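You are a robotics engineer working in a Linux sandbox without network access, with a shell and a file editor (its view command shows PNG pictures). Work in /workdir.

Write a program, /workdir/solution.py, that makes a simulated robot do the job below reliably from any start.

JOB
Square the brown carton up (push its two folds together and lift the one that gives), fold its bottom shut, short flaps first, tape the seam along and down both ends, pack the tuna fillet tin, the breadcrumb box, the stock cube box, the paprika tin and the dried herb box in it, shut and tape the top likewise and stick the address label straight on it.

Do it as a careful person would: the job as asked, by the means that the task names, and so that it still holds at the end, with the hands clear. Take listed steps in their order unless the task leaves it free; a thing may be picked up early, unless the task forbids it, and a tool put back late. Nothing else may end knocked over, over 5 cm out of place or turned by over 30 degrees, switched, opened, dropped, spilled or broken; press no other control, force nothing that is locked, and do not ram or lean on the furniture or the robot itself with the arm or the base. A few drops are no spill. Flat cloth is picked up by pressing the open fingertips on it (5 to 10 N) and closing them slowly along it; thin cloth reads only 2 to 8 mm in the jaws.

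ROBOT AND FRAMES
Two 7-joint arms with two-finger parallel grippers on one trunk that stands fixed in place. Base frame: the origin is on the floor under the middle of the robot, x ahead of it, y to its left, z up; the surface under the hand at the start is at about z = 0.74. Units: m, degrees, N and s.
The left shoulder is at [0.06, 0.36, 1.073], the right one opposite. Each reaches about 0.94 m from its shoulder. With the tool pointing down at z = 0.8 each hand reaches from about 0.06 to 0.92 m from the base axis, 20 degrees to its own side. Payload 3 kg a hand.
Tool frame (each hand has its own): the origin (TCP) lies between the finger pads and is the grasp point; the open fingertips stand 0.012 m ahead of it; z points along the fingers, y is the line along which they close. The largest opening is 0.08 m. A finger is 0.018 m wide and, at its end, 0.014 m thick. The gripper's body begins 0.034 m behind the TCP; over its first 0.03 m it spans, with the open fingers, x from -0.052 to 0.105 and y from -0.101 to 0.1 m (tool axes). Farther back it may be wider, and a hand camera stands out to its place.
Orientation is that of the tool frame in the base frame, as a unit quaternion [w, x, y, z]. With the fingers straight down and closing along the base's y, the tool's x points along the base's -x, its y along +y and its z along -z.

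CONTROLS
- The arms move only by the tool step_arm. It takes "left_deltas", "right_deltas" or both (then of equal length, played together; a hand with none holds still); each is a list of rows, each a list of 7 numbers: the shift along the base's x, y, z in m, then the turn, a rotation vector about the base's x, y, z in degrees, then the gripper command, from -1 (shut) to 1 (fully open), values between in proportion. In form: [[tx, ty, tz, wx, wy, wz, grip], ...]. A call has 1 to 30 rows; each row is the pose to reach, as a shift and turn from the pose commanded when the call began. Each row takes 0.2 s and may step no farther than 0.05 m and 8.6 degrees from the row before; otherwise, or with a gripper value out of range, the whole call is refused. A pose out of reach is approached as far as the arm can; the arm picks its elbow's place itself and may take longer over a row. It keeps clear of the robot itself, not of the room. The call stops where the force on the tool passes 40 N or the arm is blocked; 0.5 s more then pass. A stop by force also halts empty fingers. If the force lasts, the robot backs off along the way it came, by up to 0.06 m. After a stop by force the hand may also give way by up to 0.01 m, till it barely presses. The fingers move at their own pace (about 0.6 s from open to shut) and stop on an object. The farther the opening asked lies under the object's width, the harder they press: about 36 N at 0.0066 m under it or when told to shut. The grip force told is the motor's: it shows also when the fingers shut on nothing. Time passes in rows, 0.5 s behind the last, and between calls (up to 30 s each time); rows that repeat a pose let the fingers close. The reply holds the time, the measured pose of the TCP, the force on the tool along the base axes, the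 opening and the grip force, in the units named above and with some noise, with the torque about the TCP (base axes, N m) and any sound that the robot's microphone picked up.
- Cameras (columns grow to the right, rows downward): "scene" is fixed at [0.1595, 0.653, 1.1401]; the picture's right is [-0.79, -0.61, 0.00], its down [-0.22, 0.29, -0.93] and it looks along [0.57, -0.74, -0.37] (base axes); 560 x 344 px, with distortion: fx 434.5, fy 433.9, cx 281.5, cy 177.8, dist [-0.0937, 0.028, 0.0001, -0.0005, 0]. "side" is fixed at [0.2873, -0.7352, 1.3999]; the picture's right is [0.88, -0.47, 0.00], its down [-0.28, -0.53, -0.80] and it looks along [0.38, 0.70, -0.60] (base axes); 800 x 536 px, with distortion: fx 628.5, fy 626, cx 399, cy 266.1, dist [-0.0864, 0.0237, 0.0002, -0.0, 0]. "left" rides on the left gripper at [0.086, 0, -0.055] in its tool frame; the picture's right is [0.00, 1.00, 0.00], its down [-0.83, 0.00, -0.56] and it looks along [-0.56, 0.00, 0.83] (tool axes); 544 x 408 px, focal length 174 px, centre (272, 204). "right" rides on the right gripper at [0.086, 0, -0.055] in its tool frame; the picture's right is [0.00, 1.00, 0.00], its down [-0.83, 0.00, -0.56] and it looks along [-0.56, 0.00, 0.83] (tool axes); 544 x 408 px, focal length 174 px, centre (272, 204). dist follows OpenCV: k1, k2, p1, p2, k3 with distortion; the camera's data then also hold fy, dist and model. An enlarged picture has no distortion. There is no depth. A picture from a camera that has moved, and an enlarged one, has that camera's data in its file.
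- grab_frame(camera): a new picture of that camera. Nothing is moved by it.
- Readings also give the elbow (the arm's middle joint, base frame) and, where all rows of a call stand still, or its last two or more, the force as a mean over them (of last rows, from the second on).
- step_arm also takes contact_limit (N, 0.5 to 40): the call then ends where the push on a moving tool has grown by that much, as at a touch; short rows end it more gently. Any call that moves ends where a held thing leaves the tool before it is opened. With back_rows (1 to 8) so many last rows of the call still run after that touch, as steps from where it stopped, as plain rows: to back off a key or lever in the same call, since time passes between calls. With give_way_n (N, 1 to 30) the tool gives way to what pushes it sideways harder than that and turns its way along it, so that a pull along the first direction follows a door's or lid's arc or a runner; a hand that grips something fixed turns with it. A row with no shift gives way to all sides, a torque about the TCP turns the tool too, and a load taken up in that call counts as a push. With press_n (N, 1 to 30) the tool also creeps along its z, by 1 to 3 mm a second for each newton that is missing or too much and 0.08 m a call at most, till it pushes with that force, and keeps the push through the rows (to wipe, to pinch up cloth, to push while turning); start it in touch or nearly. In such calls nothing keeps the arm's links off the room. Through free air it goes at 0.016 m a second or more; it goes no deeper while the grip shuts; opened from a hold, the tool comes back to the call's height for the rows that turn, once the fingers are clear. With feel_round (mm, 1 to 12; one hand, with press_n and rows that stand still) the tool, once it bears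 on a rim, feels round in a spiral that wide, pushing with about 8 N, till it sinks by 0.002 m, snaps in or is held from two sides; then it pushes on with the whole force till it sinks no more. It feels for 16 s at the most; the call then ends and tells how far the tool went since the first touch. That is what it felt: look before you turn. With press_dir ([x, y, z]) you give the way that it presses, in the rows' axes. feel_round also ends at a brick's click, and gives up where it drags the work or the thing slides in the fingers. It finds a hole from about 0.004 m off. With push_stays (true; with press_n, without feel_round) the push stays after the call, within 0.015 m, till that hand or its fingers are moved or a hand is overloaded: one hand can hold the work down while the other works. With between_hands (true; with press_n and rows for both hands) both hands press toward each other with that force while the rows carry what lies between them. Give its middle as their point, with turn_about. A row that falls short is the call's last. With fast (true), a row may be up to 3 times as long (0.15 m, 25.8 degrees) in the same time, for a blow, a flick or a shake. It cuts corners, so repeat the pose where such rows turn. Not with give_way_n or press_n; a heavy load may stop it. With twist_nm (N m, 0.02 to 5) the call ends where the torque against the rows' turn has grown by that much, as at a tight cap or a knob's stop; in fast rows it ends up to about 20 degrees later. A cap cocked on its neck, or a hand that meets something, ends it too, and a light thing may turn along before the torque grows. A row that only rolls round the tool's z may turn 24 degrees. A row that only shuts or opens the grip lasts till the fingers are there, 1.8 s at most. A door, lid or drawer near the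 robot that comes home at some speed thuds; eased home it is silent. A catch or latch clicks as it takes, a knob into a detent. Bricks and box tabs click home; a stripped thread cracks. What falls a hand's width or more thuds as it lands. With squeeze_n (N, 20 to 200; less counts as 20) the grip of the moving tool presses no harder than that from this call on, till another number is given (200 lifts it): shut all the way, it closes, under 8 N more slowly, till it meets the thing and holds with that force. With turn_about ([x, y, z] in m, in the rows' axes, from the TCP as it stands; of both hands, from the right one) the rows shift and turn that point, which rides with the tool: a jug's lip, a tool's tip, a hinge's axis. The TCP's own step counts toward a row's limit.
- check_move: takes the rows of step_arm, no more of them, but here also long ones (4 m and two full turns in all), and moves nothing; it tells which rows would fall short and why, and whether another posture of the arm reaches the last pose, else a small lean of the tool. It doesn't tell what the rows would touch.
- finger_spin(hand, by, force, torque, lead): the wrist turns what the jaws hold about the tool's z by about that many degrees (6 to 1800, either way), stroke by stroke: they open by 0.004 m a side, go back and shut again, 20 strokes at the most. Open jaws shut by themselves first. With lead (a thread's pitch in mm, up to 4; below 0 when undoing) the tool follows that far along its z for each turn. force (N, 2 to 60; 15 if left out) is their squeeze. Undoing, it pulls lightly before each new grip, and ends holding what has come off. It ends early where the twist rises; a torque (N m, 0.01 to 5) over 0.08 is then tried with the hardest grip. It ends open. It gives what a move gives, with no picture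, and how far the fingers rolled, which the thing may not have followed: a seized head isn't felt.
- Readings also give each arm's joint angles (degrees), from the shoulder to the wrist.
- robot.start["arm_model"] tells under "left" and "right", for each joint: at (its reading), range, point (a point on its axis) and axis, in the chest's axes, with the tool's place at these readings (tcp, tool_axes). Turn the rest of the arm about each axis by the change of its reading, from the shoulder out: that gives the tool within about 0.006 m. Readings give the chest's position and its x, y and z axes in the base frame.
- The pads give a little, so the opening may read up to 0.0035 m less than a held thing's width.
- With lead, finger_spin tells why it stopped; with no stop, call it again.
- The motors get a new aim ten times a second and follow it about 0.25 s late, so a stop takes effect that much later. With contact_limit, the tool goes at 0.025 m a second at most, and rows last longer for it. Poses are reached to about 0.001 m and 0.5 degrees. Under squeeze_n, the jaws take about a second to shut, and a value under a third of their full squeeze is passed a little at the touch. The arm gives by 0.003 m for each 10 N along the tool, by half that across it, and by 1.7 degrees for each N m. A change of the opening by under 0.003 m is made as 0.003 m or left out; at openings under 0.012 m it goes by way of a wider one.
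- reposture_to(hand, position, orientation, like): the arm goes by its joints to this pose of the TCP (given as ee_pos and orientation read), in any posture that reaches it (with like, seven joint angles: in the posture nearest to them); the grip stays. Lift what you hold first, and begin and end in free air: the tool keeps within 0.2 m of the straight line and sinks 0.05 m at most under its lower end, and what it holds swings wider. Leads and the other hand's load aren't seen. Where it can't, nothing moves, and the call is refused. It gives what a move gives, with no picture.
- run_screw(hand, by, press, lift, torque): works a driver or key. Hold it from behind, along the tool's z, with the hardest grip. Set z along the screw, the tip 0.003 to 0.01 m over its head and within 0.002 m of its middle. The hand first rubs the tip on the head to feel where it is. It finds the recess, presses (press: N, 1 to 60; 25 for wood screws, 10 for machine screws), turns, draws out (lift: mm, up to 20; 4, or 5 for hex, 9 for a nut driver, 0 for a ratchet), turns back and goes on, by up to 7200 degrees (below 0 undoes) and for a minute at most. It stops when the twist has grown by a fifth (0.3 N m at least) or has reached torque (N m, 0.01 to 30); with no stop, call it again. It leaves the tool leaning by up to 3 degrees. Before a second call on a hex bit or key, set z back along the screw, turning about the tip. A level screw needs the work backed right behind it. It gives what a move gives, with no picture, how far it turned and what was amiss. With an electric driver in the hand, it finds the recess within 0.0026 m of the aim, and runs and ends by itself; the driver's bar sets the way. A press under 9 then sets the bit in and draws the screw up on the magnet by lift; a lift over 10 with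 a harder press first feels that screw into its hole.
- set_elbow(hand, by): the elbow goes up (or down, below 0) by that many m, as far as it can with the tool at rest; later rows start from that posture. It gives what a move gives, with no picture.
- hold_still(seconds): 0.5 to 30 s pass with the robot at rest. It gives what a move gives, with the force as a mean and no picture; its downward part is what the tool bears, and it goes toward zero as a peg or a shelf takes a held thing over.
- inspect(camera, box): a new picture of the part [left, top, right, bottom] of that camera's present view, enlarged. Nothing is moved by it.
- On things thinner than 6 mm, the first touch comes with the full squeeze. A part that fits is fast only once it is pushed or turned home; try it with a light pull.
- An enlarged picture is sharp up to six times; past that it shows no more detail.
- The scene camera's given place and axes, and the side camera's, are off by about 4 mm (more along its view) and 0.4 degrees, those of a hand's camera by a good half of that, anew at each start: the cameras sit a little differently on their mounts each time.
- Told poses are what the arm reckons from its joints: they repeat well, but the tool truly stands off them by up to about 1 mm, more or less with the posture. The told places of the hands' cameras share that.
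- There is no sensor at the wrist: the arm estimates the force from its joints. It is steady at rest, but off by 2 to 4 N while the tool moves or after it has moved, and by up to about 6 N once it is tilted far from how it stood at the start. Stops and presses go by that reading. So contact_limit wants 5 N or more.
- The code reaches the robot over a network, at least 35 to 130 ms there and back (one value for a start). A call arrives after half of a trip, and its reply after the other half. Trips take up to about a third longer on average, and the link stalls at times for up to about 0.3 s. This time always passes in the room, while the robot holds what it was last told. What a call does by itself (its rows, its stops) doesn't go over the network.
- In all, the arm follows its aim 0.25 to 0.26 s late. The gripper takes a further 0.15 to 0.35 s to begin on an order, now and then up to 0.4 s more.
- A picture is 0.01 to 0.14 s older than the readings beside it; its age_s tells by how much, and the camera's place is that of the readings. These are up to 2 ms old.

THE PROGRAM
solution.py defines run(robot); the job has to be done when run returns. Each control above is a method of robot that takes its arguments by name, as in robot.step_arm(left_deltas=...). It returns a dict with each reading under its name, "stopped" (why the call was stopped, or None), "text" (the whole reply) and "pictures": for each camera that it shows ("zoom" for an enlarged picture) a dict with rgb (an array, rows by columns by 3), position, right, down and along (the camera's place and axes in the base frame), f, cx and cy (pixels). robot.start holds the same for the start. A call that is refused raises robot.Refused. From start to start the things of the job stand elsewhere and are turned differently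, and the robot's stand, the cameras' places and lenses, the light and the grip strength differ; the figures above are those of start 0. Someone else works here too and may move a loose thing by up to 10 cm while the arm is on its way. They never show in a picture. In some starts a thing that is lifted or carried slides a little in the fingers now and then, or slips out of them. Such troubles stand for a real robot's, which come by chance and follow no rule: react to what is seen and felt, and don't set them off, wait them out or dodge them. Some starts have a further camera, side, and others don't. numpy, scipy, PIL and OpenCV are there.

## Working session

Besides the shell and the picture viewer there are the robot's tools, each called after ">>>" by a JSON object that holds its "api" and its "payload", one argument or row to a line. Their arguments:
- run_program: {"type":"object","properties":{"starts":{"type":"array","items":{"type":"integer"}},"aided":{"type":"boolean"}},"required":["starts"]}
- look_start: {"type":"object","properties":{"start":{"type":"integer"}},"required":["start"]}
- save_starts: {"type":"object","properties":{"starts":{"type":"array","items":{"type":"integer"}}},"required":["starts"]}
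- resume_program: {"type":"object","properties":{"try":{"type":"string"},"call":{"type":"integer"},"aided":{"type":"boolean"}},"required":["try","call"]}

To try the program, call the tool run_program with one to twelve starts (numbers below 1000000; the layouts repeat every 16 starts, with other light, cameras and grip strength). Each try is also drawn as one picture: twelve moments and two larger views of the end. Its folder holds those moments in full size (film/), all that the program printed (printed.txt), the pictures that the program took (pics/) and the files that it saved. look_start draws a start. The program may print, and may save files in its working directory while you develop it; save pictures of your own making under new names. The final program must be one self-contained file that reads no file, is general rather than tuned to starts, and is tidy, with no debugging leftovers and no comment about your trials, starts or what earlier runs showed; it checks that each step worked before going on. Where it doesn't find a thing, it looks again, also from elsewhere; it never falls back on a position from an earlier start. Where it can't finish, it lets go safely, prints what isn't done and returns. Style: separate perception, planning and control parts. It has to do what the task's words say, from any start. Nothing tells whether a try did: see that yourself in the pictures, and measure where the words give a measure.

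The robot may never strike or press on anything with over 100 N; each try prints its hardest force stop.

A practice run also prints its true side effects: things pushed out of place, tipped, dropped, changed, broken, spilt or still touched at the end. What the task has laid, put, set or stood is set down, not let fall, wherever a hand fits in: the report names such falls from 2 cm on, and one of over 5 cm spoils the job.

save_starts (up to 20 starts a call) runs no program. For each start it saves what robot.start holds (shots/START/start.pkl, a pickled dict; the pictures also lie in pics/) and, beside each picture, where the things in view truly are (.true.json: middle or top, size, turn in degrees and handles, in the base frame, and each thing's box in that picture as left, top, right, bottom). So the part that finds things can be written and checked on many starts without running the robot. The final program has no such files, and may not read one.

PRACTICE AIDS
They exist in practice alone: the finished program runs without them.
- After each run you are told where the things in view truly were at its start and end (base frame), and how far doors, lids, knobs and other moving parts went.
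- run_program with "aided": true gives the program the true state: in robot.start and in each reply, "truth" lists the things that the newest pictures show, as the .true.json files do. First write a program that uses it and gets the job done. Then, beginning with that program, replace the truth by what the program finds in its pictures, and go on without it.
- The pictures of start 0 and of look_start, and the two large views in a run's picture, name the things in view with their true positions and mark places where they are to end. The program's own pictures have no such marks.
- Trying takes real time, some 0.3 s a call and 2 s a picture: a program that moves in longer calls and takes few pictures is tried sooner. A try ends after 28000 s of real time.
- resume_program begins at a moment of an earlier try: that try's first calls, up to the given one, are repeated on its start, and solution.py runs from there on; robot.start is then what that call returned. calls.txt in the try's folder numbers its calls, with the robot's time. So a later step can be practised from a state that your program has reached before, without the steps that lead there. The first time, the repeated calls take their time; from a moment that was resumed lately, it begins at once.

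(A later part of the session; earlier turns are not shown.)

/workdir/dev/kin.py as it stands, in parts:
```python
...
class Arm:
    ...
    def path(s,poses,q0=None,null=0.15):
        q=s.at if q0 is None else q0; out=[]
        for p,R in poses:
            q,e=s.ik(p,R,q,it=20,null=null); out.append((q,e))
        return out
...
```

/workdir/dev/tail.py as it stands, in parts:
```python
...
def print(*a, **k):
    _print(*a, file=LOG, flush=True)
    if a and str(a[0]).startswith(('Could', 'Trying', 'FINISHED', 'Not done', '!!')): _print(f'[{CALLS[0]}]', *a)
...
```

View /workdir/v/ends1.png

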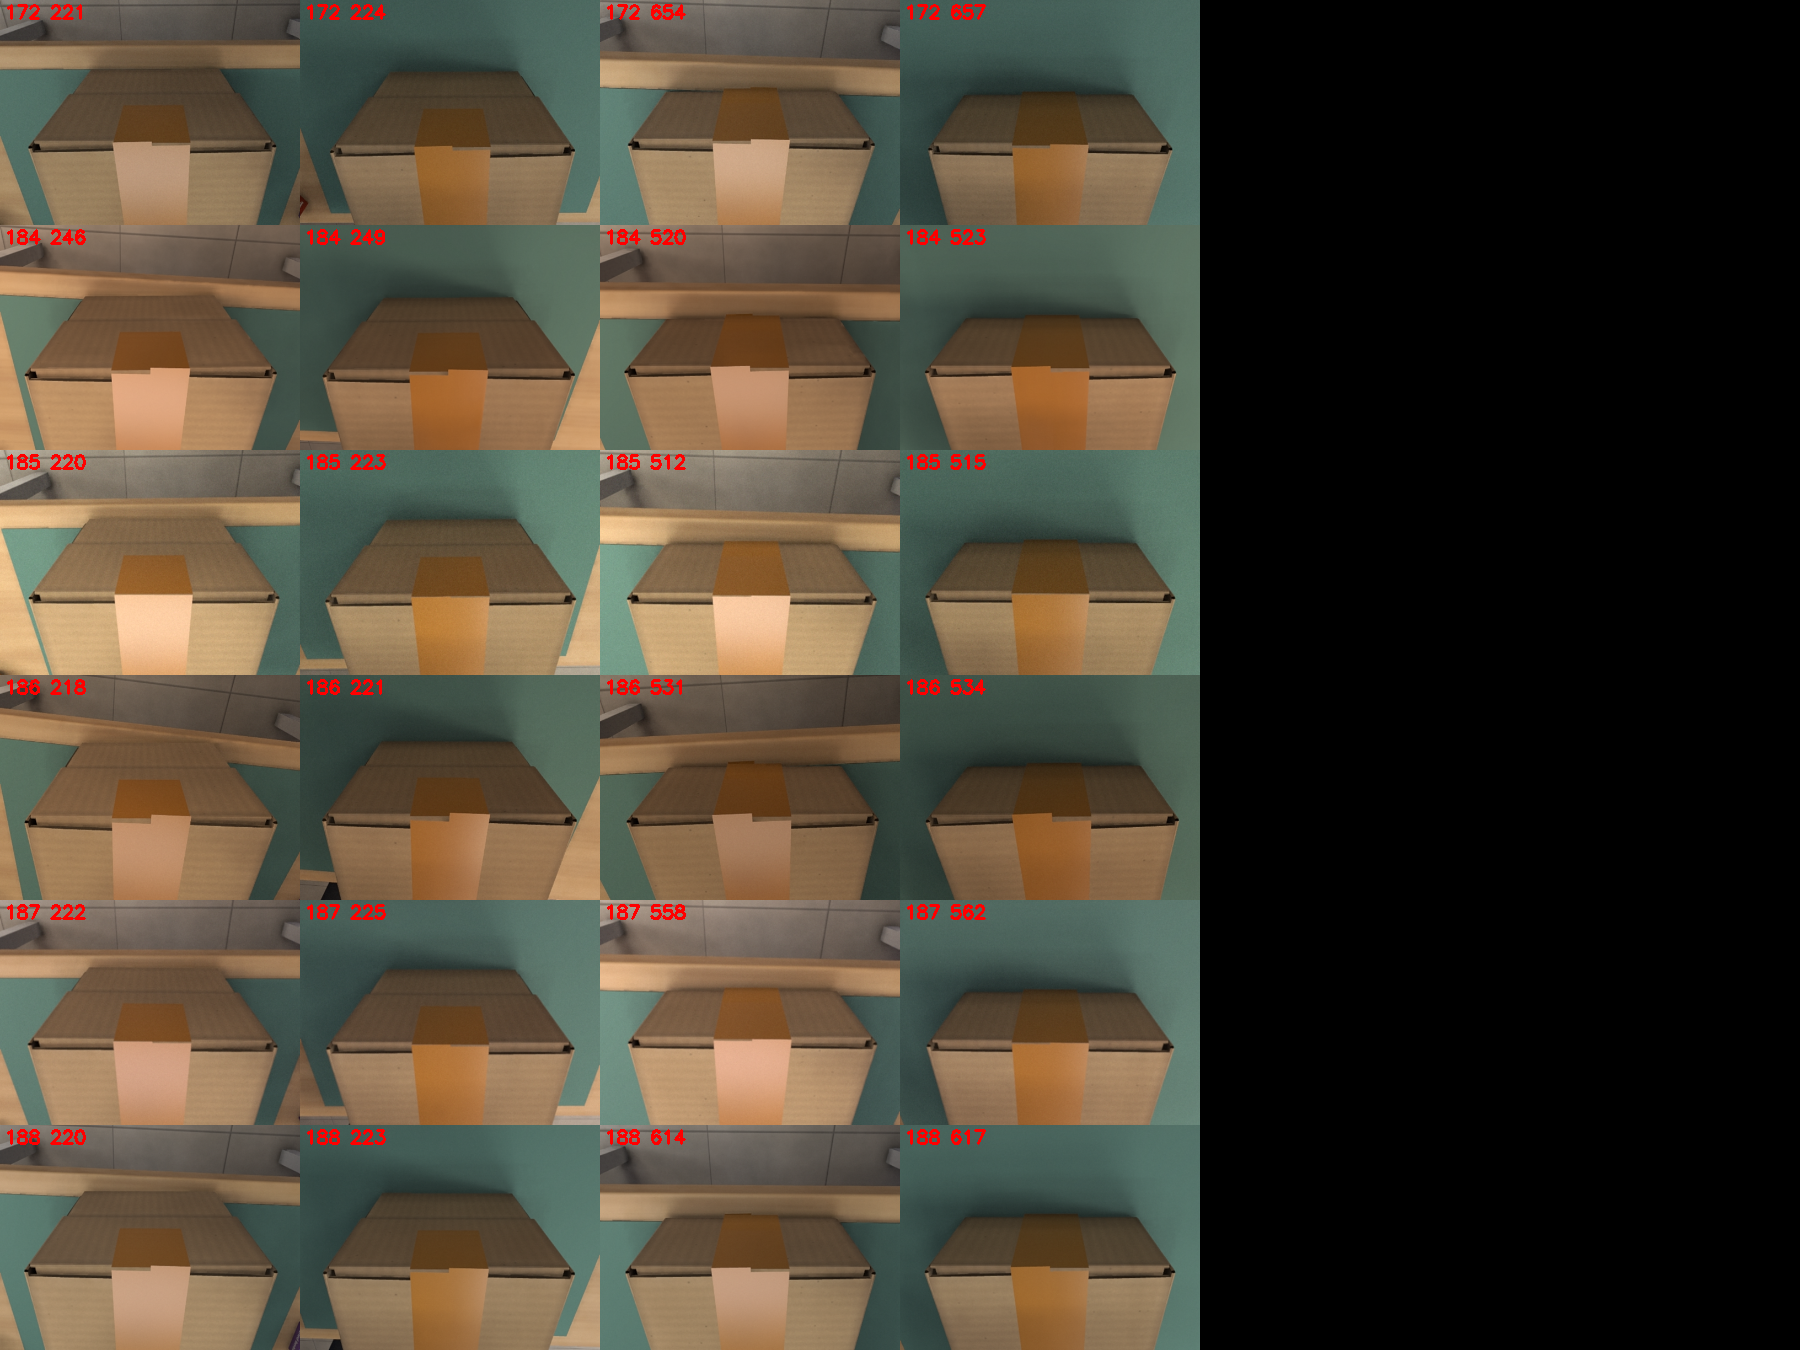

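View /workdir/v/ends2.png

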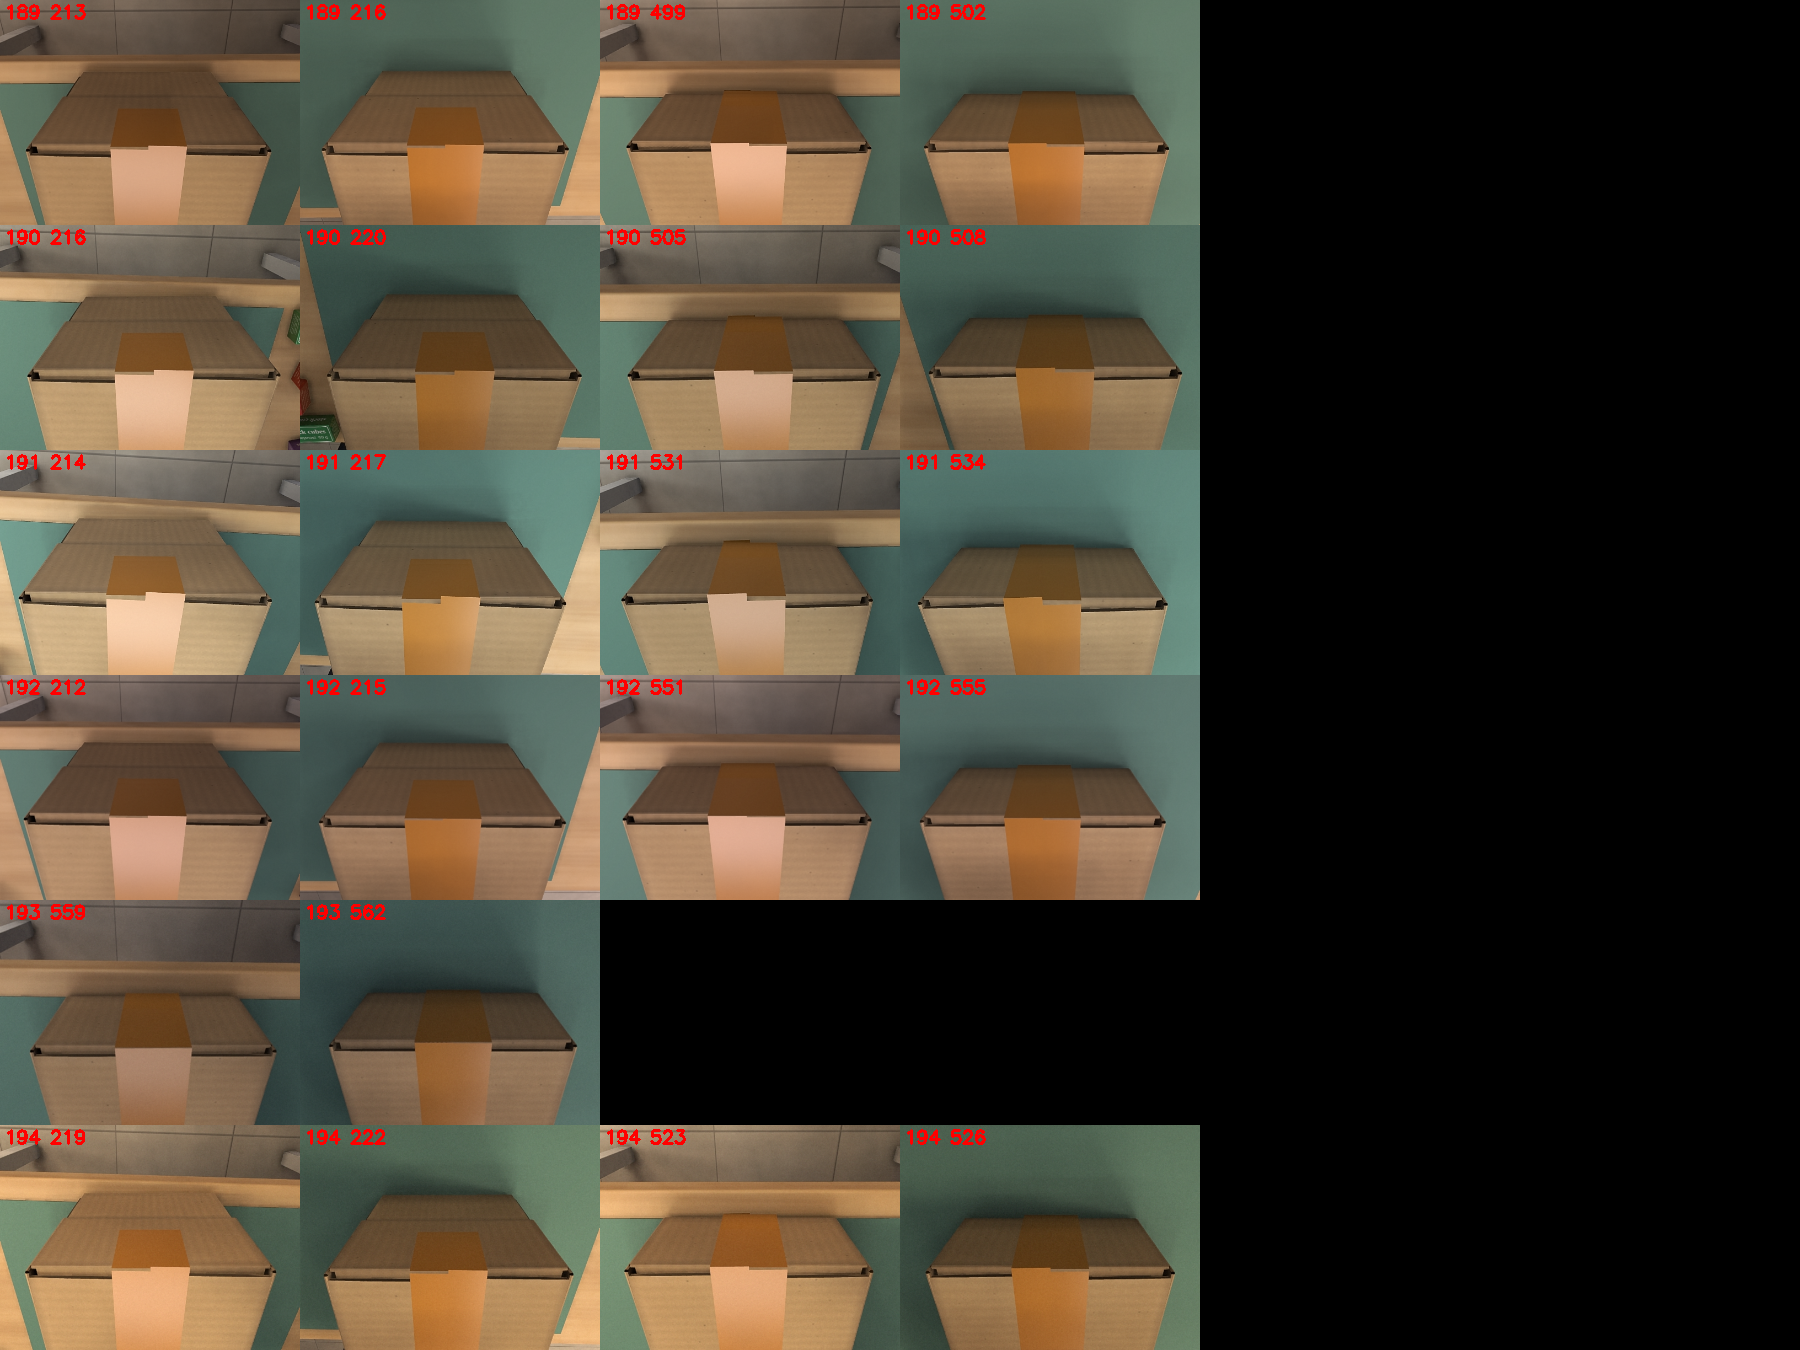

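```bash
cd /workdir; python - <<'E'
import glob, os, cv2, numpy as np
z=[p for p in sorted(glob.glob('runs/120_start193/pics/*_zoom.png')) if 195<=int(os.path.basename(p)[:3])<=262]
print([os.path.basename(p) for p in z])
ims=[]
for p in z[:8]:
    im=cv2.resize(cv2.imread(p),(320,240)); cv2.putText(im,os.path.basename(p)[:3],(4,18),0,0.6,(0,0,255),2); ims.append(im)
while len(ims)<8: ims.append(np.zeros((240,320,3),np.uint8))
cv2.imwrite('v/ends3.png',np.vstack([np.hstack(ims[:4]),np.hstack(ims[4:])]))
E
```

```text
['204_zoom.png', '207_zoom.png', '208_zoom.png', '211_zoom.png', '214_zoom.png', '234_zoom.png', '235_zoom.png', '244_zoom.png', '245_zoom.png', '249_zoom.png', '254_zoom.png']
```

View /workdir/v/ends3.png

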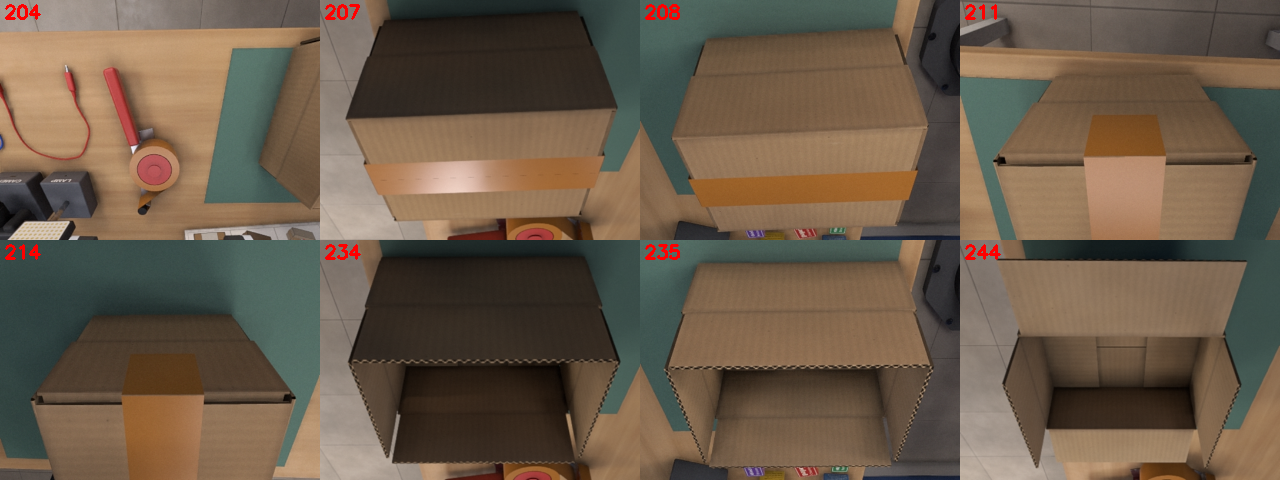

